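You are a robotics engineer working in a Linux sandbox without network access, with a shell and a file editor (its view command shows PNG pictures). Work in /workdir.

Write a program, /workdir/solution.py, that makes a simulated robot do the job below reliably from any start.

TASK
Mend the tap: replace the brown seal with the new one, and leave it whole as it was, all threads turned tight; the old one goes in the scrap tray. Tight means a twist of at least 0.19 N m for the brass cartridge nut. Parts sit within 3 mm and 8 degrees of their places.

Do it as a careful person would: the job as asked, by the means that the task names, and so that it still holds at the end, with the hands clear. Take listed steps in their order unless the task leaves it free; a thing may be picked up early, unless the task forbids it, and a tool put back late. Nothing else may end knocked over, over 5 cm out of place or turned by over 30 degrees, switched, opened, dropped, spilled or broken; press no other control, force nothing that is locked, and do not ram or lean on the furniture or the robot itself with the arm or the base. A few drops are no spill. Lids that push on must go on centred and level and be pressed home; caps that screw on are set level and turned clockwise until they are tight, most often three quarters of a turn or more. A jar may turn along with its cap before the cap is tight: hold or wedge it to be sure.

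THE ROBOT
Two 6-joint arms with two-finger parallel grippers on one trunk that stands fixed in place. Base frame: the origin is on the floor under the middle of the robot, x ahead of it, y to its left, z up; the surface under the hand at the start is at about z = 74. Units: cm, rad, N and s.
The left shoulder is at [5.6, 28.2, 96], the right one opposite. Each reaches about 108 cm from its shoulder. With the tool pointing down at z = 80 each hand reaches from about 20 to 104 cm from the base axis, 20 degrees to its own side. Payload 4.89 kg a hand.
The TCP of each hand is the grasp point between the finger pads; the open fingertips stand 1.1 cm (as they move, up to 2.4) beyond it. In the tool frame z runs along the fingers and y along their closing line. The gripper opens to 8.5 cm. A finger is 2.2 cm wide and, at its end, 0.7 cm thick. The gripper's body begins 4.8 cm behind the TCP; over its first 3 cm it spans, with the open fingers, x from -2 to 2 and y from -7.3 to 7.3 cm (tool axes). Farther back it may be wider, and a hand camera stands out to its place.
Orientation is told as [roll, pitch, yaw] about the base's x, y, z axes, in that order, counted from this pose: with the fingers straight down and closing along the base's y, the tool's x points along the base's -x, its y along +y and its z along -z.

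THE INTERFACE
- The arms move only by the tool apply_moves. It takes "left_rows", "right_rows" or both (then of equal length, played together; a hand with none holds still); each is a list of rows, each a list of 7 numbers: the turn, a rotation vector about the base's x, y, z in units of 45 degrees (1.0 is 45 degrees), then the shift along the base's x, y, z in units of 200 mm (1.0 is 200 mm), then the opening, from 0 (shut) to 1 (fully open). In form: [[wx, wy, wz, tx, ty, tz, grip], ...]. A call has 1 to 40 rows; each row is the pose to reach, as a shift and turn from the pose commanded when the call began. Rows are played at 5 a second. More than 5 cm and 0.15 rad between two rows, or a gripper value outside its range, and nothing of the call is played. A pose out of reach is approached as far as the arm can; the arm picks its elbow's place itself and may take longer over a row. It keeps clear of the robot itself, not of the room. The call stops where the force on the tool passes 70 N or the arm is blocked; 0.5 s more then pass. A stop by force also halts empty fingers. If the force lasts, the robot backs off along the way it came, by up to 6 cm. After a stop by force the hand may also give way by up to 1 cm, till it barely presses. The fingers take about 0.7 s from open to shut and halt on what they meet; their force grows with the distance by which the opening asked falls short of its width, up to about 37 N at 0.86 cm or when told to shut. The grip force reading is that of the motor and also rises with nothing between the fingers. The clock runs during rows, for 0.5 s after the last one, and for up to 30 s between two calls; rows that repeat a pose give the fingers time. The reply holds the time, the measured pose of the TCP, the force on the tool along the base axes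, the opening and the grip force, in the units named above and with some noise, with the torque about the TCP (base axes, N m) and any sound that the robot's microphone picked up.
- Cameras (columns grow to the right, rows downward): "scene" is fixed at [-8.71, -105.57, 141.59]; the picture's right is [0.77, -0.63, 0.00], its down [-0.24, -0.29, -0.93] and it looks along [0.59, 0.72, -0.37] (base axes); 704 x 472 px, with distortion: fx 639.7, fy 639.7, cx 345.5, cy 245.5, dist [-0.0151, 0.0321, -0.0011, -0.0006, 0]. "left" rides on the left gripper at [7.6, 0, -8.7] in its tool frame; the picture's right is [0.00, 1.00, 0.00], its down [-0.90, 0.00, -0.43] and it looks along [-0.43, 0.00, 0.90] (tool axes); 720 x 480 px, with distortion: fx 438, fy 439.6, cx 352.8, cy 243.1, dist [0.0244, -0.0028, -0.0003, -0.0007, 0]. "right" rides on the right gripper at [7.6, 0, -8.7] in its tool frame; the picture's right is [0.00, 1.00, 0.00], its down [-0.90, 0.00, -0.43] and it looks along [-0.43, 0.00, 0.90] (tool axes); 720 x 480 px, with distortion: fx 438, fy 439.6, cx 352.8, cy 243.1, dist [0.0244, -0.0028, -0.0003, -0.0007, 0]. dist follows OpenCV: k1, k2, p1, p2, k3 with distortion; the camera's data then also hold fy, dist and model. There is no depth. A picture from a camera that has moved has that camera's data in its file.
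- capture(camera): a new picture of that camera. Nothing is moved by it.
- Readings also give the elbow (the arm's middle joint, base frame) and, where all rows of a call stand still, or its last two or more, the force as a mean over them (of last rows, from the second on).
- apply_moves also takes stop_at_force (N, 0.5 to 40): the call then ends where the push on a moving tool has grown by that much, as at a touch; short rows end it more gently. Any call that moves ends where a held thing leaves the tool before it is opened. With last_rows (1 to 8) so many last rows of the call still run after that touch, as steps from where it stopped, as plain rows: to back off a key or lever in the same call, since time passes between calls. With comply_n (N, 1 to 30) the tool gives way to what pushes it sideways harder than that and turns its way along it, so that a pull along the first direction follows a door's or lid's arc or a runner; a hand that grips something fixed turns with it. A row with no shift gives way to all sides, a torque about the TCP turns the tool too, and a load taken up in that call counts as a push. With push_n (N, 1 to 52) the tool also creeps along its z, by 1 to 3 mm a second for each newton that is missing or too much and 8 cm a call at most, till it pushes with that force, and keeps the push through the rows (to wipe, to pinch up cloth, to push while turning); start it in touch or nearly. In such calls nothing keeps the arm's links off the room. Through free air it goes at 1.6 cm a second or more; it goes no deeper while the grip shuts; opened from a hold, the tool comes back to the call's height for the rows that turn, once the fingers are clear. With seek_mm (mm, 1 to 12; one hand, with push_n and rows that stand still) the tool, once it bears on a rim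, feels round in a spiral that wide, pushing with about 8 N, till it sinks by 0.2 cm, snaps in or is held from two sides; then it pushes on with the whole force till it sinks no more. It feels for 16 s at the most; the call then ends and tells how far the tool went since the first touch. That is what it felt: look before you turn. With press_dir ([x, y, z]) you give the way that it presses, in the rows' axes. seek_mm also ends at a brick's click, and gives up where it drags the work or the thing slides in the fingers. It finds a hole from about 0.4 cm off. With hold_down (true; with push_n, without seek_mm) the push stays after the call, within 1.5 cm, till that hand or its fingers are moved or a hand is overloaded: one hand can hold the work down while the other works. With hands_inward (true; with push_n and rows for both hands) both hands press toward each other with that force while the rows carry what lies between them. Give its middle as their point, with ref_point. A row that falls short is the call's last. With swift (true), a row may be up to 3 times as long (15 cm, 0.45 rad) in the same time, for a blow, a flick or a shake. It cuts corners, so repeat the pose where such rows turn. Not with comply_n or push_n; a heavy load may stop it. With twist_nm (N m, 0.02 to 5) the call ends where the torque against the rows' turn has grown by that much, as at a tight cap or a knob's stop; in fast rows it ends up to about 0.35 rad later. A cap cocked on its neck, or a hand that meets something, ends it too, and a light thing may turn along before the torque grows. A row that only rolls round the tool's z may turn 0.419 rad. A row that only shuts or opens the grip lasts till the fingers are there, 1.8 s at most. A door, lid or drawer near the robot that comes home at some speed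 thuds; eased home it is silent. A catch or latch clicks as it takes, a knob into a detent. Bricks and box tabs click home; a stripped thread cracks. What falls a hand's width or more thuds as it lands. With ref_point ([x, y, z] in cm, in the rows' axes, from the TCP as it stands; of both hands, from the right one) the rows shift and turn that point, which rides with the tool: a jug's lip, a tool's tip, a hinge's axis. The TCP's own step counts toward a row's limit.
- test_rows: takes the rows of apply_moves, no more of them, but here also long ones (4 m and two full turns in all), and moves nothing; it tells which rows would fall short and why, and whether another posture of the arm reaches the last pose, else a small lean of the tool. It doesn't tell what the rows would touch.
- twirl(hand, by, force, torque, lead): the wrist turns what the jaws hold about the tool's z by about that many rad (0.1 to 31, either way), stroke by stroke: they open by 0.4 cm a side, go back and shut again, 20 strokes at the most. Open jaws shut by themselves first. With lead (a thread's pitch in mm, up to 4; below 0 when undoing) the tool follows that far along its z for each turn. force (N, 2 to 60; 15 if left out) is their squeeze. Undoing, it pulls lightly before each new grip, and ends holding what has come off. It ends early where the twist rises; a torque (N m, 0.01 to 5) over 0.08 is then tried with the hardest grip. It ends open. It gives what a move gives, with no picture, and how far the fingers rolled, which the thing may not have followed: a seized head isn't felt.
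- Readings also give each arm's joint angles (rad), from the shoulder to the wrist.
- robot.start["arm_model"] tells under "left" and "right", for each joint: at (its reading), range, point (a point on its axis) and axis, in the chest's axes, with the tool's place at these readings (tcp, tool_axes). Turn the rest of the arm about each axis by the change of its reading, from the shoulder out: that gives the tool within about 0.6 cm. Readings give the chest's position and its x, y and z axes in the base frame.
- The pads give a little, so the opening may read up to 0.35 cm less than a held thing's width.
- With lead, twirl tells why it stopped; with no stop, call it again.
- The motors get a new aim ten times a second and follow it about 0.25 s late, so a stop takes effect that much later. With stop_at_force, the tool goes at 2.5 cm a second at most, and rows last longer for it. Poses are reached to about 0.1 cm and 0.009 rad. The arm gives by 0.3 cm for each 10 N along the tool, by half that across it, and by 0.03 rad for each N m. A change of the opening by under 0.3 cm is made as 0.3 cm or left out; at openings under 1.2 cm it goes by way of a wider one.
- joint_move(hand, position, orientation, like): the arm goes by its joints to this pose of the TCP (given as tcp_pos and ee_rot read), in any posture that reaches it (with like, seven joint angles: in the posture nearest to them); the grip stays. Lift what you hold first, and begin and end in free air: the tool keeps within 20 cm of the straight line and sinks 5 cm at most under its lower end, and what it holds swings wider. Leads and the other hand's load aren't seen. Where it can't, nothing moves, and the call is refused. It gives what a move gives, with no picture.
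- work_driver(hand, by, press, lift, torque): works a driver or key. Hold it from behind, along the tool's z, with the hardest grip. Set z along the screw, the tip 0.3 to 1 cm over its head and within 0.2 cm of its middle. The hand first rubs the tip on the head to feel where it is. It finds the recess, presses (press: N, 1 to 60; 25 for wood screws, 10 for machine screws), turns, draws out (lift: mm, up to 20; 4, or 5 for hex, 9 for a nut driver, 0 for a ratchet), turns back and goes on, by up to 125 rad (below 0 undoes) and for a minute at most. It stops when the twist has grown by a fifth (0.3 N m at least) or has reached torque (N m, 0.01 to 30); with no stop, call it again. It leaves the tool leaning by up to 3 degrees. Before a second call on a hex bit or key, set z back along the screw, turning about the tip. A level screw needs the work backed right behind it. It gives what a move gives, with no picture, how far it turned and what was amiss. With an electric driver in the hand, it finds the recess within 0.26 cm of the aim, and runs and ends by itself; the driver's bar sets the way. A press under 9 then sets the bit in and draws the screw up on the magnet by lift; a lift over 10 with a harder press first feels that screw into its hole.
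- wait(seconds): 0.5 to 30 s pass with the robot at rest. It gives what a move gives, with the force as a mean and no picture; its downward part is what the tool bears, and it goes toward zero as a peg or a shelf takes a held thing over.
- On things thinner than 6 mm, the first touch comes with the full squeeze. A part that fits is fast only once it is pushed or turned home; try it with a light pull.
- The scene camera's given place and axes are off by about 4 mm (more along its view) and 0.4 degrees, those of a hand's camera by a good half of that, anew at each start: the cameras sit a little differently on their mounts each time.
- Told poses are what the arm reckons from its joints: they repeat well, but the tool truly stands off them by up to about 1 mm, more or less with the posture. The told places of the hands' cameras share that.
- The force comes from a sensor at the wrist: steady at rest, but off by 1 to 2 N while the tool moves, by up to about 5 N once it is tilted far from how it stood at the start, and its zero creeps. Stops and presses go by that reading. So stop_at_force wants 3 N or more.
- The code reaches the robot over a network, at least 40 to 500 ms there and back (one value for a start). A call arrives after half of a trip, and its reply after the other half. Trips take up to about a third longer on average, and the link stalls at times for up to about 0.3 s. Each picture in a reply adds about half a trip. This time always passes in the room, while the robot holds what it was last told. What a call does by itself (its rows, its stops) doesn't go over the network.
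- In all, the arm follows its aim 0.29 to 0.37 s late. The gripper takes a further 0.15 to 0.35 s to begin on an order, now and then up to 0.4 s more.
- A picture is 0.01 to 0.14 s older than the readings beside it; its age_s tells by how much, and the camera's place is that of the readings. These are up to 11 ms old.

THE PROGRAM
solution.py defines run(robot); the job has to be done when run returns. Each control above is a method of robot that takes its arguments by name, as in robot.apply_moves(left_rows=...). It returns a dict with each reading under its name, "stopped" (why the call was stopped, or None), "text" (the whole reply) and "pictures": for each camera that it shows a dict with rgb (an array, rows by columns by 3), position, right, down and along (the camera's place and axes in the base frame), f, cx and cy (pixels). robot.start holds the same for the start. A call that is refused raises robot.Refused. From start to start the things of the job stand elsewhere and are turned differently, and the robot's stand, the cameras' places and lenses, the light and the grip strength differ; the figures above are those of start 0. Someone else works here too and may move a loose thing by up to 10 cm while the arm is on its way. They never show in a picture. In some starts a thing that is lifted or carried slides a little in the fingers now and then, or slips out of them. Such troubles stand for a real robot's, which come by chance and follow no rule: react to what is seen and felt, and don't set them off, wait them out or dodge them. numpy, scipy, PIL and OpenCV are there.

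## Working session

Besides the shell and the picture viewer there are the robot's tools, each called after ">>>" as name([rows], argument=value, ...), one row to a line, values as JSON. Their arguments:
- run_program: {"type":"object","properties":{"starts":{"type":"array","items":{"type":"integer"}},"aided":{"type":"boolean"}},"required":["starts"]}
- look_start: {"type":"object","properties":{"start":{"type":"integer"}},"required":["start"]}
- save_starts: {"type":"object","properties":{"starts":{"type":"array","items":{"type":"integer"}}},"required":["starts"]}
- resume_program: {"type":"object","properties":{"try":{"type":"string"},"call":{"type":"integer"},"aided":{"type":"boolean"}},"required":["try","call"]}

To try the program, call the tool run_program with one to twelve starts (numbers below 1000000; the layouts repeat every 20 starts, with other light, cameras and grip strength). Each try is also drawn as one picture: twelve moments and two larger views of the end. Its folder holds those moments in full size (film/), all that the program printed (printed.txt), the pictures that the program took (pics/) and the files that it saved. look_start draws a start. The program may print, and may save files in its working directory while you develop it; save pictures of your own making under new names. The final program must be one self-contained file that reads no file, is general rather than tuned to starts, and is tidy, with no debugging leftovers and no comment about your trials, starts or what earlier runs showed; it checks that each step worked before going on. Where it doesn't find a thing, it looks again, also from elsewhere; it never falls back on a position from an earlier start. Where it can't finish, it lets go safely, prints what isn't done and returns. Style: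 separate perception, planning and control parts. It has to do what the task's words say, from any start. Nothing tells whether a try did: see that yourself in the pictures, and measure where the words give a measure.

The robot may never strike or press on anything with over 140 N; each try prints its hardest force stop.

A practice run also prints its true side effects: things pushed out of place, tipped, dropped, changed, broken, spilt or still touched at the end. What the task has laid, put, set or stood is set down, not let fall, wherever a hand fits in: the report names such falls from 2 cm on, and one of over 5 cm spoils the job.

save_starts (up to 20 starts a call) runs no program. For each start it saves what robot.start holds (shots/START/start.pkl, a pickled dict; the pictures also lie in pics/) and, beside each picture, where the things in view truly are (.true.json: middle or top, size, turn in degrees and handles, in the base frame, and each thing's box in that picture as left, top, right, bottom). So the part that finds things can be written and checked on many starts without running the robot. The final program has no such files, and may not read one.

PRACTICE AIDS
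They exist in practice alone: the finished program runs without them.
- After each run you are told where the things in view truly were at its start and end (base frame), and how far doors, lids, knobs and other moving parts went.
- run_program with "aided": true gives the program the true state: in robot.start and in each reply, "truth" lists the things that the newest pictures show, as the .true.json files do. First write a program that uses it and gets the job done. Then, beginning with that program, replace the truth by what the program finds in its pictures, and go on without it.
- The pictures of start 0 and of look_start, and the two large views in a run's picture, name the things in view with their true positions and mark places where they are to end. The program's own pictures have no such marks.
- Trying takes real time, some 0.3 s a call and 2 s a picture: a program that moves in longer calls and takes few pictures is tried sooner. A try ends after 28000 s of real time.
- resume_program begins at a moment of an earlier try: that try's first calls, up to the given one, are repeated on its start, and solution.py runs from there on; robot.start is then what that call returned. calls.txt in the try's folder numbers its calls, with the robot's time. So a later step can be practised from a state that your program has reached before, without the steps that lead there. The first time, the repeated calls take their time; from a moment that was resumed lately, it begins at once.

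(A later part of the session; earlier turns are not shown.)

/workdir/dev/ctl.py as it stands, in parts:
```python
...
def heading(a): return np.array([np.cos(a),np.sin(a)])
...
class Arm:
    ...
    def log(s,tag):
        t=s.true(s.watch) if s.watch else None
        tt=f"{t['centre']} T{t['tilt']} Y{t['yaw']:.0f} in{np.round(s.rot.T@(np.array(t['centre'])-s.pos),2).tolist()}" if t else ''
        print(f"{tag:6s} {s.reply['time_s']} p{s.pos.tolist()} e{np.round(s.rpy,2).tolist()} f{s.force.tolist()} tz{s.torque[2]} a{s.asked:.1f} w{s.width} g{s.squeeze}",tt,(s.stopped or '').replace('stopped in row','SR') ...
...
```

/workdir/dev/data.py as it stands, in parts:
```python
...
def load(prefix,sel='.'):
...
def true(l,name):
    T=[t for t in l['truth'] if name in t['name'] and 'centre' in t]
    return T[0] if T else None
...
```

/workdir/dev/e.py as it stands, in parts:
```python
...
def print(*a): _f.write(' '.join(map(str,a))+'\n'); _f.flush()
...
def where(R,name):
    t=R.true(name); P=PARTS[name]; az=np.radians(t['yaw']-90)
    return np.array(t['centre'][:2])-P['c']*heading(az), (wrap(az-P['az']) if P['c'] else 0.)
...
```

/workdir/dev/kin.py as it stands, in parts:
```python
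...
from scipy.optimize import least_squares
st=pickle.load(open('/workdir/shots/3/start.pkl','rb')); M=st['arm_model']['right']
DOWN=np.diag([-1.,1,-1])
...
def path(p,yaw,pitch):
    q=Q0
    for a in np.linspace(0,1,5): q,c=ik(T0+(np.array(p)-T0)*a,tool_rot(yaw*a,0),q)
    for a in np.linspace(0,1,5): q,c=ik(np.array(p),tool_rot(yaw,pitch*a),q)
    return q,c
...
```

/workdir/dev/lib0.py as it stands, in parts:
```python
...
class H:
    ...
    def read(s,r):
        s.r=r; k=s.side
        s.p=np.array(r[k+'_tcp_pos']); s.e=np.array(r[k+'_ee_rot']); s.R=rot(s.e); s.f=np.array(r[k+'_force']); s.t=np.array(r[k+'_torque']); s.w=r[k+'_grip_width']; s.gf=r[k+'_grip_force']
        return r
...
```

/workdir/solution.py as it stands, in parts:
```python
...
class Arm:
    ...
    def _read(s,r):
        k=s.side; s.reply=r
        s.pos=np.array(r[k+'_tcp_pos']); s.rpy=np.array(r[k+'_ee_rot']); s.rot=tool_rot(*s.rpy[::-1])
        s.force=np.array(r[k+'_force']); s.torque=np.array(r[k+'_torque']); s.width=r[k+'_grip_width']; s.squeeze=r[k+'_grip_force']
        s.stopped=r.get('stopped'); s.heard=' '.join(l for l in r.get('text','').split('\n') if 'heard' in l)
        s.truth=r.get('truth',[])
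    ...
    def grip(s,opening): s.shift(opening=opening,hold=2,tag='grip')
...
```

View /workdir/pics/a.png

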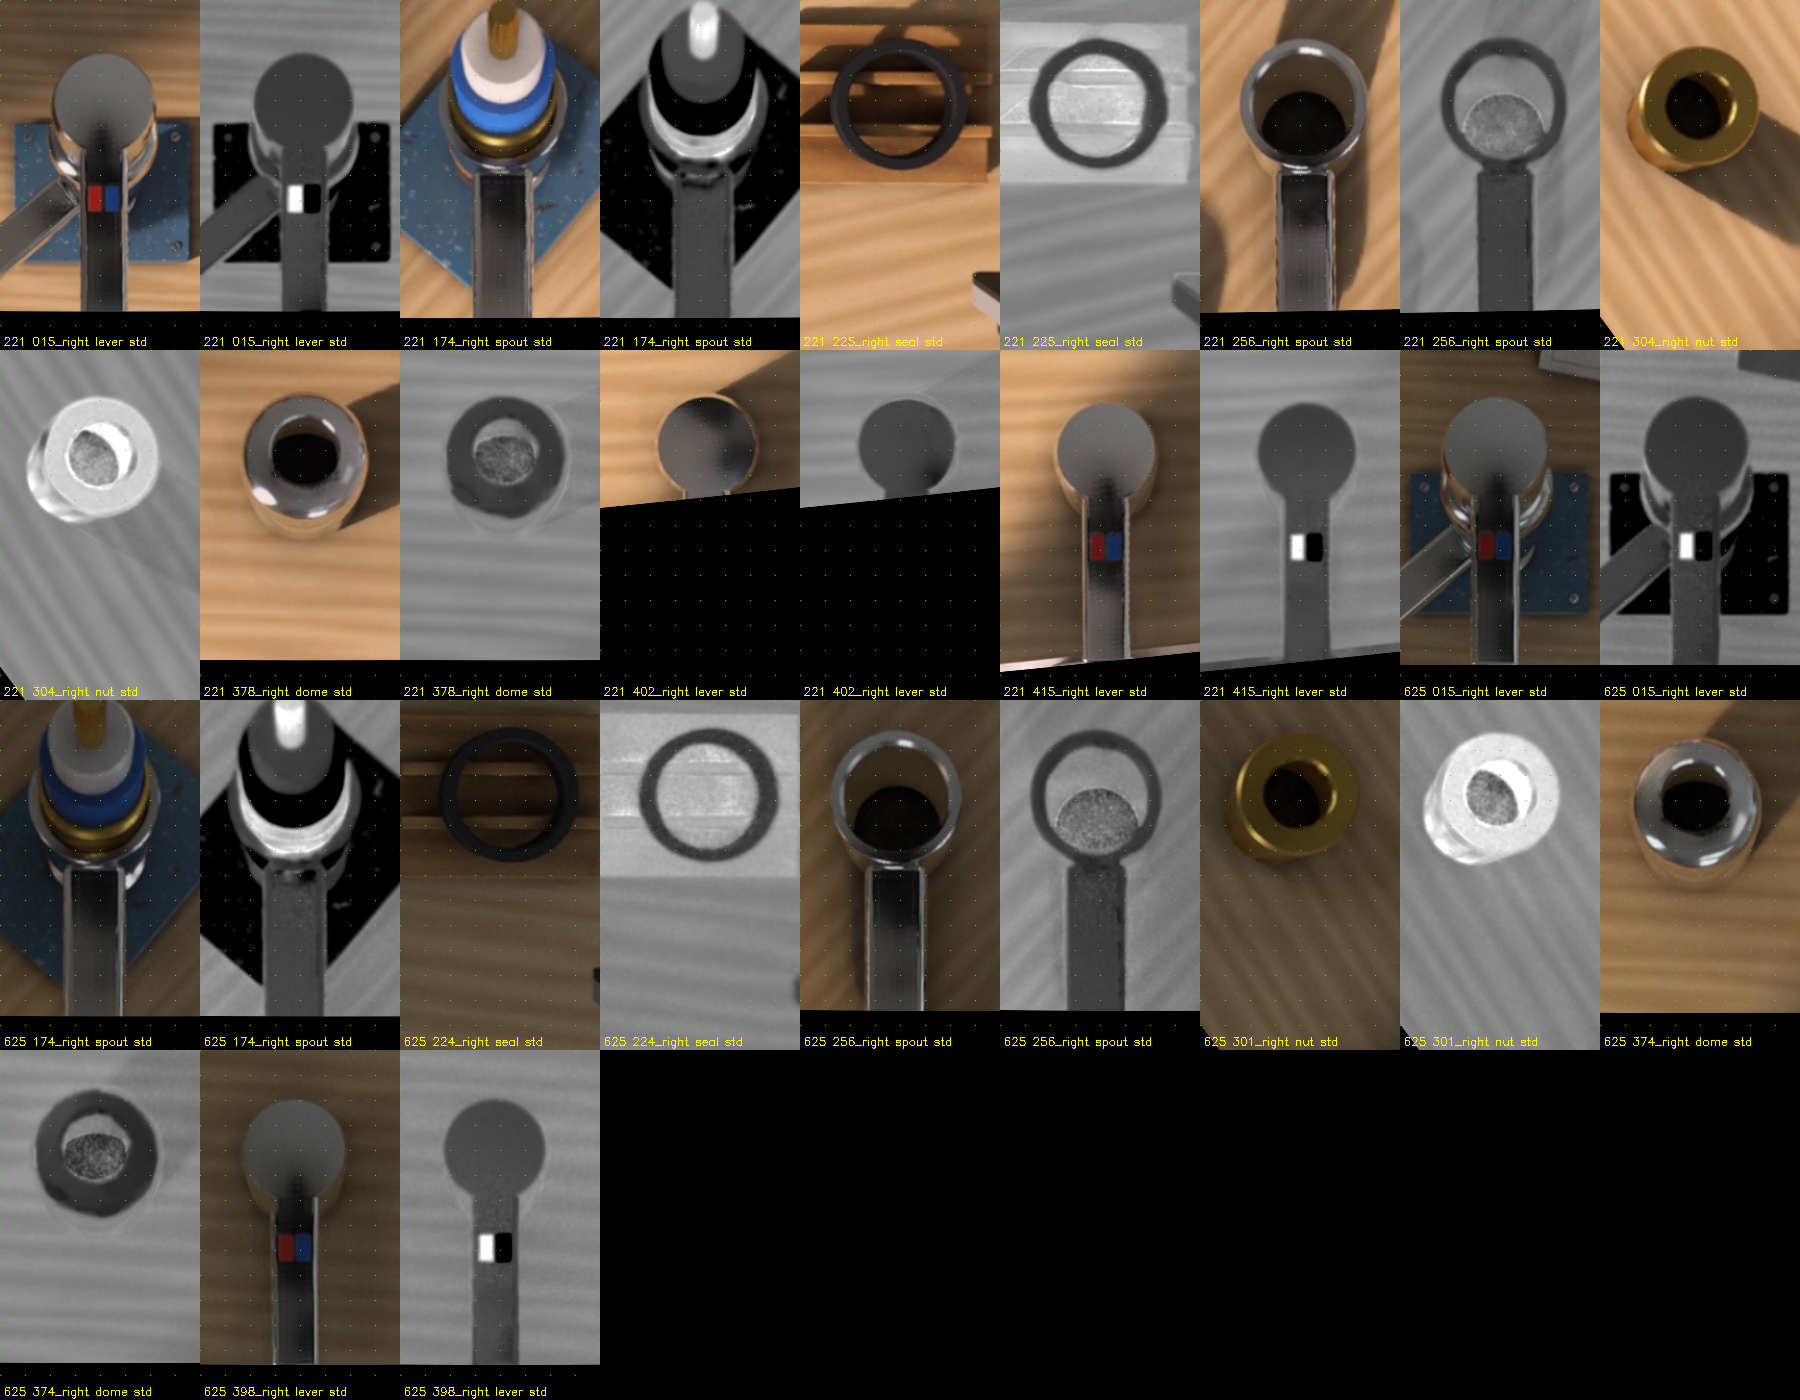

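```bash
mkdir -p /workdir/src; cd /workdir; cat > src/a_head.py <<'E'
"""Mends the tap: strips it, swaps the brown seal for the new one and builds it up again.

Lengths are in cm and angles in rad, in the base frame. A heading is a direction on the table,
counted from the x axis. A hand's angles are its (yaw, pitch, roll); at yaw 0 its camera is on the
robot's side, and a positive pitch leans the hand away from its camera's side, camera on top.
"""

from dataclasses import dataclass, replace

import cv2
import numpy as np
from scipy.spatial.transform import Rotation

TABLE = 74.0
PLATE_TOP = TABLE + 1.2
TRAY_FLOOR = TABLE + 0.4
RAIL_TOP = TABLE + 1.4
TAP_TOP = TABLE + 16.0
OPEN = 8.5


def toward(heading):
    return np.array([np.cos(heading), np.sin(heading)])


def wrap(angle):
    return (angle + np.pi) % (2 * np.pi) - np.pi


def distance(a, b):
    return np.linalg.norm(np.subtract(a, b), axis=-1)


def grid(*axes):
    return np.stack(np.meshgrid(*axes, indexing="ij"), -1).reshape(-1, len(axes))


def tool_axes(yaw, pitch=0.0, roll=0.0):
    return Rotation.from_euler("xyz", [roll, pitch, yaw]).as_matrix() @ np.diag([-1.0, 1.0, -1.0])


def finger_points(opening):
    """Corners of the two fingers with their links, in the tool frame."""
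    tip = 2.4 - 1.3 * (opening / OPEN) ** 2.5
    inner = opening / 2
    outline = [(1.1, inner, tip), (1.1, inner + 0.8, tip), (1.2, inner, tip - 3.7),
               (1.4, inner + 1.9, tip - 3.7), (2.0, inner + 2.8, -4.8), (2.0, inner + 3.0, -6.5)]
    return [np.array([(sx * x, sy * y, z) for x, y, z in outline for sx in (-1, 1)]) for sy in (-1, 1)]


E
cat > src/b_see.py <<'E'
# ======================================================================================
# Perception
# ======================================================================================

def ramp(values, zero, one):
    return np.clip((values - zero) / (one - zero), 0, 1)


class View:
    """A hand camera's picture, as one map for each kind of surface.

    Colours are taken relative to the wooden top, which cancels brightness and colour cast.
    Chrome that faces up mirrors the ceiling and so counts as grey.
    """

    def __init__(self, picture, tcp, axes, opening):
        self.camera = picture
        rgb = cv2.GaussianBlur(picture["rgb"].astype(np.float32), (0, 0), 1.0)
        red, green, blue = np.log(rgb + 4).transpose(2, 0, 1)
        warmth, tint, shade = red - blue, green - (red + blue) / 2, (red + green + blue) / 3
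        wood = np.abs(tint - np.median(tint[tint > np.percentile(tint, 40)])) < 0.08
        wood &= np.abs(warmth - np.percentile(warmth[wood], 70, method="nearest")) < 0.15
        warmth, tint, shade = (values - np.median(values[wood]) for values in (warmth, tint, shade))
        grey = ramp(warmth, -0.06, -0.38) * ramp(warmth, -0.85, -0.62)
        self.maps = {
            "grey": grey,
            "white": grey * ramp(shade, -0.8, -0.3),
            "black": grey * ramp(shade, -0.1, -0.55),
            "blue": ramp(warmth, -0.55, -0.8),
            "red": ramp(tint, -0.12, -0.27),
            "brass": ramp(warmth, 0.08, 0.3) * ramp(tint, 0.03, 0.12),
            "brown": ramp(warmth, 0.03, 0.16) * ramp(tint, -0.25, -0.13) * ramp(tint, 0.12, 0.05),
        }
        self.free = np.ones(grey.shape, np.uint8)
        for finger in finger_points(opening):
            corners = np.stack(self.project(tcp + finger @ axes.T), -1)
            cv2.fillConvexPoly(self.free, cv2.convexHull(corners.astype(np.int32)), 0)

    def project(self, points):
        camera = self.camera
        rays = points - np.array(camera["position"])
        depth = np.maximum(rays @ np.array(camera["along"]), 0.1)
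        x, y = (np.clip(rays @ np.array(camera[axis]) / depth, -2, 2) for axis in ("right", "down"))
        k1, k2, p1, p2, k3 = camera.get("dist", [0] * 5)
        r2 = np.minimum(x * x + y * y, 1.5)
        gain = 1 + r2 * (k1 + r2 * (k2 + r2 * k3))
        column = camera["f"] * (x * gain + 2 * p1 * x * y + p2 * (r2 + 2 * x * x)) + camera["cx"]
        row = camera.get("fy", camera["f"]) * (y * gain + 2 * p2 * x * y + p1 * (r2 + 2 * y * y)) + camera["cy"]
        return column.astype(np.float32), row.astype(np.float32)

    def share(self, surface, points, poses):
        """For each pose (x, y, z, heading): how much of `points` shows the surface; NaN if too few are seen."""
        cos, sin = np.cos(poses[:, 3:]), np.sin(poses[:, 3:])
        x, y, z = points.T
        placed = np.stack([x * cos - y * sin, x * sin + y * cos, z + 0 * cos], -1) + poses[:, None, :3]
        pixels = self.project(placed)
        seen = cv2.remap(self.free, *pixels, cv2.INTER_NEAREST)
        values = cv2.remap(self.maps[surface], *pixels, cv2.INTER_LINEAR) * seen
        return np.where(seen.mean(1) > 0.55, values.sum(1) / np.maximum(seen.sum(1), 1), np.nan)

    def contrast(self, cue, poses):
        """For each pose, from -1 to 1: how well the picture bears the cue out."""
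        batches = np.array_split(poses, 1 + len(poses) // 10000)
        scores = [self.share(cue.surface, cue.inside, batch) - self.share(cue.surface, cue.outside, batch)
                  for batch in batches]
        return np.nan_to_num(np.concatenate(scores))


@dataclass(frozen=True)
class Cue:
    """Points of a thing (x along its heading, z above its underside) that do and don't show a surface."""
    surface: str
    inside: np.ndarray
    outside: np.ndarray


def round_cue(surface, height, inside, outside, gap=0.0):
    """Circles of the given radii, less a gap on either side of the heading."""
    angles = gap + (np.arange(24) + 0.5) / 24 * 2 * (np.pi - gap)
    return Cue(surface, *(np.array([(*radius * toward(angle), height) for radius in radii for angle in angles])
                          for radii in (inside, outside)))


def arm_cue(surface, height, start, end, half_width):
    along, sides = np.linspace(start, end, 12), np.array([[-1], [1]])
    return Cue(surface, *(grid(along, (sides * (half_width + np.array(steps))).ravel(), [height])
                          for steps in ((-0.3, -0.12), (0.12, 0.3))))


def box_cue(surface, height, length, width):
    steps = np.linspace(-0.9, 0.9, 9)
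    rim = np.vstack([grid(steps, [-1, 1]), grid([-1, 1], steps)])
    return Cue(surface, *(np.array([(*point * (np.array([length, width]) / 2 + margin), height)
                                    for point in rim for margin in margins])
                          for margins in ((-0.7, -0.25), (0.25, 0.7))))


# A pattern is a tuple of cues. Its first cue looks the same at any heading and picks the candidates.
PLATE = (round_cue("blue", 0.0, (4.0, 4.8), (9.5, 10.5)),)
TRAY = (round_cue("red", 1.5, (4.0, 5.0), (11.0, 12.0)), box_cue("red", 1.8, 17.0, 12.0))
REST = (round_cue("brown", 0.7, (1.2, 3.1), (6.2, 6.8)), box_cue("brown", 0.5, 9.0, 7.0))
LEVER_TOP = (round_cue("grey", 2.55, (1.7, 1.88), (2.12, 2.3), gap=0.65), arm_cue("grey", 2.5, 4.8, 8.4, 0.93),
             Cue("red", grid([3.7, 3.9, 4.1], [-0.3], [2.55]), grid([3.7, 3.9, 4.1], [0.4], [2.55])))
DOME_TOP = (round_cue("white", 3.6, (1.6, 1.85, 2.1), (0.8, 1.15, 3.1)),)
NUT_TOP = (round_cue("brass", 3.0, (1.6, 1.9, 2.15), (2.6, 2.9, 3.2)),)
WHITE_RING = (round_cue("white", 0.4, (2.3, 2.5), (1.85, 2.95)),)
SPOUT_ARM = arm_cue("grey", 3.35, 4.5, 10.5, 1.2)
SPOUT_TOP = (round_cue("grey", 3.4, (2.27, 2.45), (1.95, 2.77), gap=0.5), SPOUT_ARM)
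BLACK_RING = (round_cue("black", 0.35, (2.3, 2.5), (1.85, 2.95)),)
BROWN_RING = (round_cue("brown", 0.35, (2.32, 2.52), (1.85, 3.0)),)


@dataclass(frozen=True)
class Sighting:
    xy: np.ndarray
    level: float
    heading: float
    score: float


def peak(view, cues, poses):
    """The middle of the poses that fit best."""
    scores = np.mean([view.contrast(cue, poses) for cue in cues], 0)
    weights = np.maximum(scores - scores.max() + 0.02, 0)
    return weights @ poses / weights.sum()


def best_heading(view, cues, xy, level):
    poses = grid(xy[:1], xy[1:], [level], np.linspace(-np.pi, np.pi, 180, endpoint=False))
    coarse = poses[np.mean([view.contrast(cue, poses) for cue in cues], 0).argmax()]
    return peak(view, cues, coarse + grid([0], [0], [0], np.linspace(-0.1, 0.1, 41)))


def sighting_at(view, cues, pose):
    return Sighting(pose[:2], pose[2], wrap(pose[3]), min(view.contrast(cue, pose[None])[0] for cue in cues))


def detect(view, pattern, level, centre, reach):
    """The best match of a thing that stands at `level` within `reach` of `centre`."""
    size = np.abs(pattern[0].outside[:, :2]).max()
    steps = np.arange(-reach, reach, size / 12)
    poses = grid(centre[0] + steps, centre[1] + steps, [level], [0.0])
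    poses = poses[np.isfinite(view.share("grey", np.zeros((1, 3)), poses[:1]))[0] | np.ones(len(poses), bool)]
    scores = view.contrast(pattern[0], poses)
    matches = []
    for _ in range(4):
        pose = poses[scores.argmax()]
        scores[distance(poses[:, :2], pose[:2]) < size] = -1
        for span in (size / 4, size / 10, size / 25):
            if len(pattern) > 1:
                pose = best_heading(view, pattern[1:], pose[:2], level)
            shifts = np.linspace(-span, span, 11)
            turns = np.linspace(-0.15, 0.15, 5) * span if len(pattern) > 1 else [0]
            pose = peak(view, pattern, pose + grid(shifts, shifts, [0], turns))
        matches.append(sighting_at(view, pattern, pose))
    return max(matches, key=lambda match: match.score)


E
cat > dev/tsee.py <<'E'
import sys,time,collections,re; sys.path.insert(0,'/workdir/dev')
from data import load,true,sheet
exec(open('/workdir/src/a_head.py').read()+open('/workdir/src/b_see.py').read())
K={'lever':(LEVER_TOP,'tap lever',3.3),'dome':(DOME_TOP,'dome',0),'nut':(NUT_TOP,'cartridge nut',0),'white':(WHITE_RING,'bearing',0),'spout':(SPOUT_TOP,'spout',4.65),
   'new':(BLACK_RING,'new seal',0),'old':(BROWN_RING,'brown seal',0),'tray':(TRAY,'scrap tray',0),'rest':(REST,'seal rest',0)}
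S=collections.defaultdict(list)
for l in load(sys.argv[1],sys.argv[2]):
    v=View(l['pic'],l['pos'],l['rot'],l['width'])
    for k in (sys.argv[3].split(',') if len(sys.argv)>3 else K):
        pat,name,c=K[k]; t=true(l,name); lev=TABLE if k not in('new','old') else RAIL_TOP if k=='new' else TRAY_FLOOR
        xy=None
        if t and t['tilt']<5 and (t['centre'][2]<78 or k=='lever'):
            az=np.radians(t['yaw']-90); xy=np.array(t['centre'][:2])-c*toward(az); lev=max(TABLE,t['foot_top_z'][0])
            if k=='lever' and lev>80: lev=87.45
            if k in('rest','tray'): az+=np.pi/2
            seen=np.isfinite(v.share('grey',pat[0].outside,np.array([[*xy,lev,az]])))[0]
        t0=time.time(); s=detect(v,pat,lev,l['pos'][:2]+[3,0],22); dt=time.time()-t0
        if xy is not None and distance(s.xy,xy)<1.5: S[k,'hit'].append((s.score,l['name'],*(s.xy-xy).round(2),round(np.degrees(wrap(2*(s.heading-az))/2),1),dt))
        else:
            S[k,'false'].append((s.score,l['name'],s.xy.round(1).tolist()))
            if xy is not None and seen and distance(xy,l['pos'][:2])<15: S[k,'miss'].append((detect(v,pat,lev,xy,1).score,l['name'],s.score))
for (k,w),x in sorted(S.items()):
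    x.sort(key=lambda e:e[0]); sc=[e[0] for e in x]
    print(k,w,len(x),np.percentile(sc,[0,10,50,90,100]).round(2))
    if w=='hit':
        e=np.array([e[2:] for e in x]); print('     err',np.abs(e).max(0).round(2),e.std(0).round(2))
    for e in (x[-3:] if w=='false' else x[:2]): print('     ',round(e[0],2),e[1],*[np.round(a,2) for a in e[2:5]])
E
time python dev/tsee.py 037 'std|search|survey|seal high|tray after'
```

```text
dome false 104 [0.01 0.23 0.43 0.65 0.87]
      0.8 037_start625 276_right bearing std [53.6 -6.9]
      0.84 037_start1837 254_right spout std [54.5  1.1]
      0.87 037_start221 256_right spout std [54.5 -3.7]
dome hit 20 [0.46 0.69 0.95 0.99 1.  ]
     err [0.71 0.48 6.   0.26] [0.21 0.18 1.78 0.02]
      0.46 037_start625 299_right nut search -0.71 -0.03 0.0
      0.52 037_start1029 305_right nut search -0.56 0.07 0.0
lever false 70 [0.   0.   0.   0.09 0.33]
      0.22 037_start1029 173_right spout search [67.8 -6.5]
      0.25 037_start625 274_right bearing search [79.5 -4.9]
      0.33 037_start625 150_right bearing std [67.4 -2.3]
lever hit 54 [0.   0.1  0.8  0.91 0.98]
     err [ 0.42  1.28 86.4   0.39] [ 0.15  0.27 19.73  0.04]
      0.0 037_start1029 308_right nut std 0.29 1.28 -41.6
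      0.0 037_start1837 299_right nut std 0.14 -0.06 -26.0
new false 95 [0.06 0.14 0.2  0.35 0.57]
      0.48 037_start221 278_right bearing search [67.6 -6.2]
      0.57 037_start221 256_right spout std [67.5 -5.6]
      0.57 037_start221 280_right bearing std [67.1 -6.2]
new hit 29 [0.73 0.87 0.97 1.   1.  ]
     err [ 0.22  0.34 32.    0.17] [ 0.12  0.16 12.22  0.02]
      0.73 037_start221 005_right survey right 0.02 -0.19 15.0
      0.75 037_start221 219_right seal search 0.01 -0.21 15.0
nut false 111 [0.   0.   0.04 0.48 0.7 ]
      0.64 037_start1837 272_right bearing search [73.  -1.1]
      0.65 037_start1029 220_right seal search [63.8  0.3]
      0.7 037_start625 219_right seal search [68.8 -4.6]
nut hit 13 [0.5  0.87 0.89 0.95 0.97]
     err [ 1.42  0.32 54.    0.21] [0.41 0.19 0.42 0.01]
      0.5 037_start625 256_right spout std 1.42 -0.32 -54.0
      0.87 037_start625 301_right nut std -0.0 0.23 -54.0
old false 106 [0.07 0.12 0.19 0.28 0.34]
      0.32 037_start221 150_right bearing std [ 66.  -25.2]
      0.32 037_start221 148_right bearing search [ 66.  -25.2]
      0.34 037_start221 049_right dome std [ 66.  -25.2]
old hit 18 [0.51 0.53 0.71 0.91 0.99]
     err [0.4  0.39 0.   0.13] [0.18 0.19 0.   0.  ]
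      0.51 037_start221 215_left tray after 0.12 -0.16 0.0
      0.52 037_start1029 257_right spout search 0.07 0.18 0.0
rest false 92 [0.03 0.05 0.16 0.31 0.46]
      0.44 037_start221 150_right bearing std [ 66.1 -21.7]
      0.45 037_start221 174_right spout std [ 66.  -21.8]
      0.46 037_start625 254_right spout search [61.8 23.6]
rest hit 32 [0.38 0.53 0.68 0.86 0.96]
     err [ 0.77  1.43 89.8   0.11] [2.400e-01 3.900e-01 2.136e+01 1.000e-02]
      0.38 037_start1029 005_right survey right 0.42 -0.59 12.9
      0.5 037_start625 174_right spout std -0.77 1.05 89.8
spout false 112 [0.   0.07 0.2  0.28 0.31]
      0.31 037_start1837 147_right bearing search [67.9 -1.5]
      0.31 037_start1029 007_right survey left [62.2 -0.4]
      0.31 037_start221 148_right bearing search [67.9 -6.4]
spout hit 12 [0.54 0.72 0.81 0.88 0.93]
     err [0.36 0.51 4.9  0.25] [0.17 0.16 2.29 0.02]
      0.54 037_start625 214_left tray after -0.11 -0.51 -4.9
      0.72 037_start1837 213_left tray after -0.09 0.14 -4.5
tray false 115 [0.   0.   0.02 0.3  0.63]
      0.53 037_start221 215_left tray after [70.9 20.9]
      0.54 037_start1837 017_right lever std turned [71.4 24.4]
      0.63 037_start625 214_left tray after [71.2 20.7]
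tray hit 9 [0.61 0.65 0.83 0.91 0.94]
     err [0.54 0.3  1.4  0.09] [0.15 0.2  0.7  0.  ]
      0.61 037_start1029 379_right dome search 0.51 -0.16 1.4
      0.66 037_start625 372_right dome search 0.54 0.17 1.4
white false 100 [0.01 0.17 0.32 0.46 0.76]
      0.5 037_start1837 213_left tray after [54.1  7.7]
      0.75 037_start625 256_right spout std [69.1 -6.8]
      0.76 037_start1837 254_right spout std [68.7 -1.8]
white hit 24 [0.64 0.82 0.99 1.   1.  ]
     err [0.38 0.29 3.   0.18] [0.16 0.14 1.22 0.02]
      0.64 037_start625 254_right spout search 0.31 -0.17 3.0
      0.76 037_start221 254_right spout search -0.09 -0.1 0.0
real	3m15.084s
user	2m58.936s
sys	0m25.512s
```

```bash
cd /workdir; python - <<'E'
s=open('src/b_see.py').read()
s=s.replace('''    def __init__(self, picture, tcp, axes, opening):
''','''    def __init__(self, picture, hidden):
''').replace('''    Chrome that faces up mirrors the ceiling and so counts as grey.
''','''    Chrome that faces up mirrors the ceiling and so counts as grey. `hidden` holds the corner
    points of the solids that are known to be in the way; the pixels they cover are ignored.
''').replace('''        for finger in finger_points(opening):
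            corners = np.stack(self.project(tcp + finger @ axes.T), -1)
''','''        for solid in hidden:
            corners = np.stack(self.project(solid), -1)
''').replace('''    poses = poses[np.isfinite(view.share("grey", np.zeros((1, 3)), poses[:1]))[0] | np.ones(len(poses), bool)]
''','').replace('''DOME_TOP = (round_cue("white", 3.6, (1.6, 1.85, 2.1), (0.8, 1.15, 3.1)),)''','''DOME_TOP = (round_cue("grey", 3.6, (1.6, 1.85, 2.1), (0.8, 1.15, 3.1)),
            round_cue("dark", 3.6, (0.2, 0.6), (1.6, 1.9)))''').replace('''            "blue":''','''            "dark": ramp(shade, 0.0, -1.1),
            "blue":''').replace('''BLACK_RING =''','''CARTRIDGE_TOP = (round_cue("grey", 0.0, (1.05, 1.23), (1.47, 1.62)),)
BLACK_RING =''')
s=s.replace('''            if len(pattern) > 1:
                pose = best_heading(view, pattern[1:], pose[:2], level)
            shifts = np.linspace(-span, span, 11)
            turns = np.linspace(-0.15, 0.15, 5) * span if len(pattern) > 1 else [0]
            pose = peak(view, pattern, pose + grid(shifts, shifts, [0], turns))
''','''            shifts = np.linspace(-span, span, 11)
            pose = best_heading(view, pattern, pose[:2], level)
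            pose = peak(view, pattern[:2], pose + grid(shifts, shifts, [0], np.array([-0.1, 0, 0.1]) * span))
''')
open('src/b_see.py','w').write(s)
E
cat > src/c_plan.py <<'E'
# ======================================================================================
# Planning
# ======================================================================================

@dataclass(frozen=True)
class Grip:
    """Where the fingers take a thing."""
    width: float
    height: float           # of the TCP above the thing's underside, with the hand upright
    reach: float = 0.0      # from the thing's axis, along its arm
    close_to: float = 0.0   # the opening to ask for; rubber is only squashed so far


@dataclass(frozen=True, eq=False)
class Thing:
    name: str
    pattern: tuple
    radius: float
    height: float
    grips: tuple = ()       # the first is the one for fitting it
    seat: float = TABLE     # height of its underside on the tap
    slot: tuple = (0, 0)    # where it is best laid down, from the tap
    arm: float = 0.0        # length of its arm, from its axis


LEVER = Thing("lever", LEVER_TOP, 2.2, 2.55, (Grip(4.4, 2.6), Grip(2.0, 3.0, 6.0)), TABLE + 13.45, (-24, -3), 8.8)
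DOME = Thing("dome", DOME_TOP, 2.8, 3.6, (Grip(5.6, 3.0),), TABLE + 9.55, (-28, 19))
NUT = Thing("nut", NUT_TOP, 2.45, 3.0, (Grip(4.9, 3.05),), TABLE + 9.5, (-24, 8))
BEARING = Thing("bearing ring", WHITE_RING, 2.6, 0.7, (Grip(5.2, 2.17),), TABLE + 8.8, (-13, -1))
SPOUT = Thing("spout", SPOUT_TOP, 2.6, 3.5, (Grip(2.6, 3.2, 5.0), Grip(2.6, 3.2, 9.0)), TABLE + 5.3, (-12, 10), 11.8)
OLD_SEAL = Thing("old seal", BROWN_RING, 2.65, 0.7, (Grip(5.3, 2.45, close_to=3.2),), TABLE + 4.6)
NEW_SEAL = replace(OLD_SEAL, name="new seal", pattern=BLACK_RING)
SCRAP_TRAY = Thing("scrap tray", TRAY, 6.0, 2.4)
SEAL_REST = Thing("seal rest", REST, 3.5, 1.4)
STACK = (LEVER, DOME, NUT, BEARING, SPOUT)

BOXES = {SCRAP_TRAY: (17.0, 12.0, TRAY_FLOOR), SEAL_REST: (9.0, 7.0, RAIL_TOP)}
PLATE_SIZE = np.array([11.0, 14.0])
CARTRIDGE_HEIGHT = TABLE + 13.5
LOOK_GAP = 7.0      # a face this far below the TCP lies in the middle of the hand's picture
MARGIN = 0.8        # the least gap between the hand and what it is not to touch
REACH = 85.0        # from the shoulder's upright axis, with the hand pointing down
WRIST_RANGE = 2.7   # the yaw that the wrist allows to either side of the arm's own heading


def hand_points(opening):
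    """Points on the outside of the fingers, the gripper's body and the camera, in the tool frame."""
    body = [(*4.4 * toward(angle), z) for angle in np.arange(8) * np.pi / 4 for z in (-7.8, -12, -17)]
    return np.vstack([*finger_points(opening), grid([-2, 2], [-3, 0, 3], [-4.8]), body,
                      grid([5.5, 10.0], [-2.5, 0, 2.5], [-7, -11])])


@dataclass(frozen=True)
class Hold:
    """How a thing sits in a hand: the hand's yaw from the thing's heading, and its pitch."""
    grip: Grip
    turn: float = np.pi
    pitch: float = 0.0

    @property
    def opening(self):
        return min(self.grip.width + 2.0, OPEN)

    def hand_pose(self, xy, level, heading):
        """The TCP and the angles for the thing at this place. A leaning pad bears with its lower corner."""
        angles = np.array([heading + self.turn, self.pitch, 0.0])
        tip = finger_points(self.grip.close_to or self.grip.width)[0][0, 2]
        point = [*xy + self.grip.reach * toward(heading), level + self.grip.height - tip + 0.3 * abs(np.sin(self.pitch))]
        return point - tool_axes(*angles) @ [-0.8 * np.sign(self.pitch), 0, tip], angles


def posts_of(thing, place):
    """A thing as upright cylinders (x, y, radius, top)."""
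    top = place.level + thing.height
    if thing in BOXES:
        length, width, _ = BOXES[thing]
        along, across = toward(place.heading), toward(place.heading + np.pi / 2)
        spots = grid(np.linspace(-1, 1, 9) * (length / 2 - 0.6), np.linspace(-1, 1, 7) * (width / 2 - 0.6))
        if thing is SCRAP_TRAY:
            spots = spots[(np.abs(spots) > 0.9 * spots.max(0)).any(1)]
        return [(*place.xy + a * along + b * across, 0.8, top) for a, b in spots]
    arm = [(*place.xy + step * toward(place.heading), 1.4, top) for step in np.arange(3.0, thing.arm - 0.5, 1.0)]
    return [(*place.xy, thing.radius, top), *arm]


class Bench:
    """What is known of the bench: the tap's axis, its parts' headings, and where things were last seen."""

    def __init__(self, tap):
        self.tap = tap
        self.headings = {}
        self.places = {}

    def seat_of(self, part):
        return Sighting(self.tap, part.seat, self.headings.get(part, np.pi), 1.0)

    def lies_in(self, box, xy, margin):
        if box not in self.places:
            return False
        place, (length, width, _) = self.places[box], BOXES[box]
        offset = np.abs([(xy - place.xy) @ toward(place.heading + turn) for turn in (0, np.pi / 2)])
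        return bool(np.all(offset < np.array([length, width]) / 2 - margin))

    def level(self, xy):
        """The height of the surface that bears a thing at xy."""
        for box, margin in ((SCRAP_TRAY, 0.5), (SEAL_REST, 2.0)):
            if self.lies_in(box, xy, margin):
                return BOXES[box][2]
        return PLATE_TOP if np.all(np.abs(xy - self.tap) < PLATE_SIZE / 2) else TABLE

    def posts(self, but=()):
        """The tap's column and all known things as upright cylinders (x, y, radius, top)."""
        things = [posts_of(thing, place) for thing, place in self.places.items() if thing not in but]
        return np.vstack([[(*self.tap, 2.8, TAP_TOP)], *things])

    def solids(self, but):
        """Corner points of what may hide a thing, or be mistaken for it."""
        rim = np.array([toward(angle) for angle in np.arange(8) * np.pi / 4])
        hiders = [thing for thing in self.places if thing in BOXES or thing is but]
        return [np.array([(*(x, y) + radius * point, z) for point in rim for z in (self.foot((x, y), top), top)])
                for x, y, radius, top in self.posts(hiders)]

    def foot(self, xy, top):
        return PLATE_TOP if top == TAP_TOP else max(TABLE, top - 3.5)

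    def gap(self, points, but):
        """The least distance from the points to anything but the given thing."""
        posts = self.posts([but])
        beside = distance(points[:, None, :2], posts[:, :2]) - posts[:, 2]
        return np.maximum(beside, points[:, None, 2] - posts[:, 3]).min()

    def hand_gap(self, tcp, angles, opening, but):
        return self.gap(tcp + hand_points(opening) @ tool_axes(*angles).T, but)


def wrist_yaw(shoulder, xy, yaw):
    """The same yaw as the wrist can take it at xy, or None."""
    bearing = np.arctan2(*(xy[:2] - shoulder)[::-1])
    turn = wrap(yaw - bearing)
    return bearing + turn if abs(turn) < WRIST_RANGE else None


def plan_look(bench, shoulder, thing, place):
    """The TCP and the angles for a close look at a thing: as low as LOOK_GAP where there is room."""
    best = place.heading + np.pi if thing.arm else 0.0
    lowest = place.level + thing.height + (20.0 if thing is SCRAP_TRAY else LOOK_GAP)
    for z in (lowest, max(lowest, TAP_TOP + 4)):
        for turn in (0, 0.8, -0.8, 1.6, -1.6):
            tcp, yaw = np.array([*place.xy, z]), wrist_yaw(shoulder, place.xy, best + turn)
            if yaw is not None and bench.hand_gap(tcp, (yaw, 0, 0), OPEN, thing) > MARGIN:
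                return tcp, (yaw, 0, 0)
    return np.array([*place.xy, TAP_TOP + 10]), (0, 0, 0)


def fitting_hold(bench, shoulder, part, place):
    """The hold in which a part goes on the tap, if it can be had where the part lies."""
    hold = Hold(part.grips[0])
    if place.level != TABLE or distance(place.xy, shoulder) > REACH:
        return None
    if plan_look(bench, shoulder, part, place)[0][2] > TABLE + part.height + LOOK_GAP + 0.1:
        return None
    for heading in [place.heading] if part.arm else np.pi + np.linspace(0, np.pi / 2, 4):
        tcp, angles = hold.hand_pose(place.xy, place.level, heading)
        if wrist_yaw(shoulder, tcp, angles[0]) is None or bench.hand_gap(tcp, angles, hold.opening, part) < MARGIN:
            return None
    return hold


def any_hold(bench, shoulder, thing, place):
    """The hold that keeps the hand clearest of other things; a round thing's heading is left as given."""
    def merit(hold):
        tcp, angles = hold.hand_pose(place.xy, place.level, place.heading)
        if wrist_yaw(shoulder, tcp, angles[0]) is None:
            return -np.inf
        gap = min(bench.hand_gap(tcp, angles, hold.opening, thing), 1.5)
        return gap - abs(hold.pitch) - 0.3 * thing.grips.index(hold.grip) - 0.05 * abs(wrap(angles[0]))

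    turns = (np.pi, 0.0) if thing.arm else np.arange(24) * np.pi / 12
    return max((Hold(grip, turn, pitch) for grip in thing.grips for turn in turns for pitch in (0.0, 0.5, -0.5)), key=merit)


def free_slot(bench, shoulder, part, hold):
    """A place in front of the tap, as near to the part's own slot as there is room."""
    def merit(place):
        posts = np.array(posts_of(part, place))
        room = bench.gap(np.c_[posts[:, :2], np.full(len(posts), TABLE)], part) - part.radius
        tcp, angles = hold.hand_pose(place.xy, TABLE, place.heading)
        gap = bench.hand_gap(tcp, angles, hold.opening, part)
        return 10 * min(room, 3.5) + 20 * min(gap, 1.5) - distance(place.xy, bench.tap + part.slot)

    heading = bench.headings[part] if part.arm else -hold.turn + (np.pi / 2 if hold.pitch > 0 else 0)
    spots = np.vstack([part.slot, grid(np.arange(-30, -11, 3), np.arange(-20, 24, 3))])
    return max((Sighting(bench.tap + spot, TABLE, heading, 1.0) for spot in spots), key=merit)


def viewpoints(bench, thing):
    """Spots to look down from: where the thing was last seen, round the tap, then all over the bench."""
    last = bench.places[thing].xy if thing in bench.places else bench.tap
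    around = [(-14, 0), (-30, 8), (-12, 24), (-32, 28), (2, 20), (0, -18), (-14, -26), (-32, -20)]
    return [last - (5, 0), *(bench.tap + spot for spot in around)]


E
cat > src/d_ctl.py <<'E'
# ======================================================================================
# Control
# ======================================================================================

class Setback(Exception):
    """A step went wrong in a way that another try can put right."""


class Slipped(Setback):
    """The hand does not hold what it should."""


class Failure(Exception):
    """The job can't be finished."""


SAFE = TAP_TOP + 5.0    # at this height of the TCP, the hand and its load pass over everything
HIGH = TAP_TOP + 19.0


class Arm:
    """One arm with its gripper and camera."""

    def __init__(self, robot, side):
        self.robot, self.side = robot, side
        start = robot.start
        self.shoulder = np.array(start["chest position"][:2]) + start["arm_model"][side]["point"][0][:2]
        self.waiting = np.array([40.0, np.sign(self.shoulder[1]) * 55, HIGH + 3])
        self.angles = np.array(start[side + "_ee_rot"][::-1], float)
        self.opening = OPEN
        self.load = None            # the grip in which it holds something
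        self.bias = np.zeros(2)     # the camera's error in a close look, along the tool's x and y
        self._read(start)

    def _read(self, reply):
        side = self.side
        self.tcp, self.force, self.torque = (np.array(reply[f"{side}_{name}"]) for name in ("tcp_pos", "force", "torque"))
        self.axes = tool_axes(*reply[side + "_ee_rot"][::-1])
        self.width, self.squeeze = reply[side + "_grip_width"], reply[side + "_grip_force"]
        self.stopped = reply.get("stopped") or ""
        self.heard = " ".join(line for line in reply.get("text", "").splitlines() if "heard" in line)

    def _play(self, turns, shifts, **options):
        rows = [[*turn / (np.pi / 4), *shift / 20, self.opening / OPEN] for turn, shift in zip(turns, shifts)]
        self._read(self.robot.apply_moves(**{self.side + "_rows": np.array(rows).tolist()}, **options))
        if self.load and not self.holds(self.load):
            self.load = None
            raise Slipped("it slipped out of the fingers")

    def holds(self, grip):
        if grip.close_to:
            return self.squeeze > 1.2 and self.width > grip.close_to - 0.05
        return abs(self.width - grip.width) < 0.25

    def shift(self, by, step=3.0, settle=1, **options):
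        count = int(np.clip(np.ceil(np.linalg.norm(by) / step), 1, 40 - settle))
        shares = np.minimum(np.arange(1, count + settle + 1) / count, 1)[:, None]
        self._play(shares * np.zeros(3), shares * np.array(by, float), **options)

    def rise(self, by, **options):
        self.shift([0, 0, by], **options)

    def _glide(self, tcp, angles, step):
        turn = angles - self.angles
        count = int(np.clip(np.ceil(max(distance(tcp, self.tcp) / step, np.abs(turn).sum() / 0.125)), 1, 39))
        shares = np.minimum(np.arange(1, count + 2) / count, 1)[:, None]
        path = self.angles + shares * turn
        rotations = np.array([tool_axes(*point) for point in path])
        try:
            self._play(Rotation.from_matrix(rotations @ self.axes.T).as_rotvec(), shares * (tcp - self.tcp))
        finally:
            self.angles = path[np.abs(rotations - self.axes).sum((1, 2)).argmin()] if self.stopped else angles

    def move(self, tcp, angles=None, step=3.0, within=0.5):
        """Goes straight to a pose through free air, and corrects till it is `within` that distance."""
        tcp, angles = np.array(tcp, float), np.array(self.angles if angles is None else angles, float)
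        while np.abs(angles - self.angles).sum() > 2.8:
            share = 2.4 / np.abs(angles - self.angles).sum()
            self.move(self.tcp + share * (tcp - self.tcp), self.angles + share * (angles - self.angles), step, 3.0)
        for _ in range(4):
            self._glide(tcp, angles, step)
            if self.stopped and "left the tool" not in self.stopped:
                raise Setback(f"the {self.side} arm was stopped on its way")
            if distance(self.tcp, tcp) < within and not self.stopped:
                return
        if distance(self.tcp, tcp) > max(within, 0.5):
            raise Setback(f"the {self.side} arm can't get there")

    def travel(self, tcp, angles, opening=None, within=0.5):
        """Goes up, over and down to a pose."""
        tcp, angles = np.array(tcp, float), np.array(angles, float)
        yaw = wrist_yaw(self.shoulder, tcp, angles[0])
        angles[0] = angles[0] if yaw is None else yaw
        if distance(tcp[:2], self.tcp[:2]) > 1.5 or np.abs(angles - self.angles).max() > 0.2:
            if self.tcp[2] < SAFE - 0.5:
                self.move([*self.tcp[:2], SAFE])
            self.opening = opening or self.opening
            if tcp[2] < SAFE - 0.5:
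                self.move([*tcp[:2], SAFE], angles)
        self.opening = opening or self.opening
        self.move(tcp, angles, 3.0 if tcp[2] > SAFE - 0.5 else 2.0, within)

    def touch_down(self, z, force=5.0, step=0.4):
        """Goes down to z, or till it touches; tells whether it touched."""
        self.rise(z - self.tcp[2], step=step, stop_at_force=force)
        return bool(self.stopped)

    def roll(self, angle, step=0.41, **options):
        """Turns the upright hand about its own axis; gives the yaw it went through."""
        count = int(np.ceil(abs(angle) / step))
        shares = np.minimum(np.arange(1, count + 2) / count, 1)[:, None]
        before = self.angles[0]
        try:
            self._play(-shares * angle * self.axes[:, 2], shares * np.zeros(3), **options)
        finally:
            middle = before + angle / 2
            self.angles[0] = middle + wrap(np.arctan2(-self.axes[1, 0], -self.axes[0, 0]) - middle)
        return self.angles[0] - before

    def set_fingers(self, opening):
        self.load, self.opening = None, opening
        self.shift([0, 0, 0], settle=2)

    def take(self, grip):
        for _ in range(2 if grip.close_to else 1):
            self.set_fingers(grip.close_to)
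        if not self.holds(grip):
            self.set_fingers(min(grip.width + 2.0, OPEN))
            raise Slipped("the fingers did not find it")
        self.load = grip

    def look(self, hidden=()):
        picture = self.robot.capture(camera=self.side)["pictures"][self.side]
        return View(picture, [*hidden, *(self.tcp + finger @ self.axes.T for finger in finger_points(self.width))])

    def corrected(self, sighting):
        return replace(sighting, xy=sighting.xy - self.axes[:2, :2] @ self.bias)

    def retreat(self):
        if distance(self.tcp, self.waiting) > 3:
            self.travel([*self.tcp[:2], max(self.tcp[2], HIGH - 5)], self.angles)
            self.travel(self.waiting, (0, 0, 0), OPEN, within=3)


TRIES = 6
SURE = 0.5                      # the least score of a match
SLIDE = 1.2                     # how far a part may have slid in the fingers and still count as seated
STROKE = (-1.95, 2.65)          # the yaws between which the hand turns the nut
THREAD, LEAD = 8 * np.pi, 0.15 / (2 * np.pi)
TIGHT = 0.38                    # N m, twice what is asked
LEAN = 0.9                      # the pitch at which the fingers reach a seal past the column
PECKS = [0.22 * ring * toward(angle + ring) for ring in (1, 2) for angle in np.arange(5) * 2 * np.pi / 5]


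class Mender:
    """The steps of the job."""

    def __init__(self, robot):
        self.right, self.left = Arm(robot, "right"), Arm(robot, "left")
        self.bench = None

    def use(self, arm):
        (self.left if arm is self.right else self.right).retreat()
        return arm

    def arm_for(self, xy):
        return self.use(self.right if distance(xy, self.right.shoulder) < REACH else self.left)

    def persist(self, step, *arguments):
        """Runs a step, again after each setback."""
        for _ in range(TRIES):
            try:
                return step(*arguments)
            except Setback as setback:
                print(f"{step.__name__} {' '.join(thing.name for thing in arguments)}: {setback}; trying again")
        raise Failure("too many setbacks")

    # ---------------------------------------------------------------- looking

    def find_tap(self):
        """Finds the tap's axis and its lever's heading. Two opposite looks cancel the camera's error."""
        arm = self.use(self.right)
        for spot in np.array([(55, -3), (50, -30), (45, 20), (35, -10), (70, -10)]):
            arm.travel([*spot, HIGH], (0, 0, 0), OPEN)
            overview = arm.look()
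            plate = detect(overview, PLATE, PLATE_TOP, spot + (8, 0), 35)
            if plate.score < SURE:
                continue
            arm.travel([*plate.xy, HIGH - 5], (0, 0, 0))
            lever = detect(arm.look(), LEVER.pattern, LEVER.seat, plate.xy, 6)
            if lever.score > 0.3:
                break
        else:
            raise Failure("the tap is nowhere to be seen")
        looks = []
        for yaw in (-np.pi / 2, np.pi / 2):
            arm.travel([*lever.xy, TAP_TOP + LOOK_GAP], (yaw, 0, 0))
            looks.append(detect(arm.look(), LEVER.pattern, LEVER.seat, lever.xy, 2))
        if min(look.score for look in looks) < 0.3 or distance(looks[0].xy, looks[1].xy) > 1.8:
            raise Setback("the looks at the lever disagree")
        self.bench = bench = Bench((looks[0].xy + looks[1].xy) / 2)
        arm.bias = arm.axes[:2, :2].T @ (looks[1].xy - bench.tap)
        bench.headings[LEVER] = looks[0].heading + wrap(looks[1].heading - looks[0].heading) / 2
        for box in BOXES:
            sighting = detect(overview, box.pattern, TABLE, bench.tap, 42)
            if sighting.score > 0.35:
                bench.places[box] = sighting

    def see_on_tap(self, part, heading):
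        """Looks at the lever or the spout on the tap, with the camera over `heading`."""
        arm, tap = self.use(self.right), self.bench.tap
        arm.travel([*tap, TAP_TOP + LOOK_GAP], (heading + np.pi, 0, 0), OPEN)
        view = arm.look()
        if part is LEVER:
            return arm.corrected(detect(view, part.pattern, part.seat, tap, 2))
        return sighting_at(view, [SPOUT_ARM], best_heading(view, [SPOUT_ARM], tap + arm.axes[:2, :2] @ arm.bias, part.seat))

    def note_spout(self):
        heading = self.bench.headings[LEVER]
        for _ in range(4):
            spout = self.see_on_tap(SPOUT, heading)
            if spout.score > SURE and abs(wrap(spout.heading - heading)) < 0.1:
                self.bench.headings[SPOUT] = spout.heading
                self.bench.places[SPOUT] = self.bench.seat_of(SPOUT)
                return
            heading = spout.heading if spout.score > 0.3 else heading - 1.2
        raise Failure("the spout can't be made out")

    def look_closely(self, thing, place):
        """Follows a thing till a close look agrees with the one before it."""
        bench = self.bench
        for _ in range(5):
            arm = self.arm_for(place.xy)
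            arm.travel(*plan_look(bench, arm.shoulder, thing, place), OPEN)
            level = TABLE if thing in BOXES else bench.level(place.xy)
            latest = arm.corrected(detect(arm.look(bench.solids(thing)), thing.pattern, level, place.xy, 11))
            if latest.score < SURE:
                return None
            agrees = distance(latest.xy, place.xy) < 0.7 and (not thing.arm or abs(wrap(latest.heading - place.heading)) < 0.2)
            place = bench.places[thing] = latest
            if agrees:
                return place
        return None

    def find(self, thing):
        """Where a thing lies on the bench, or None."""
        bench = self.bench
        if thing in bench.places and (place := self.look_closely(thing, bench.places[thing])):
            return place
        for spot in viewpoints(bench, thing):
            arm = self.arm_for(spot)
            arm.travel([*spot, HIGH - 4], (0, 0, 0), OPEN)
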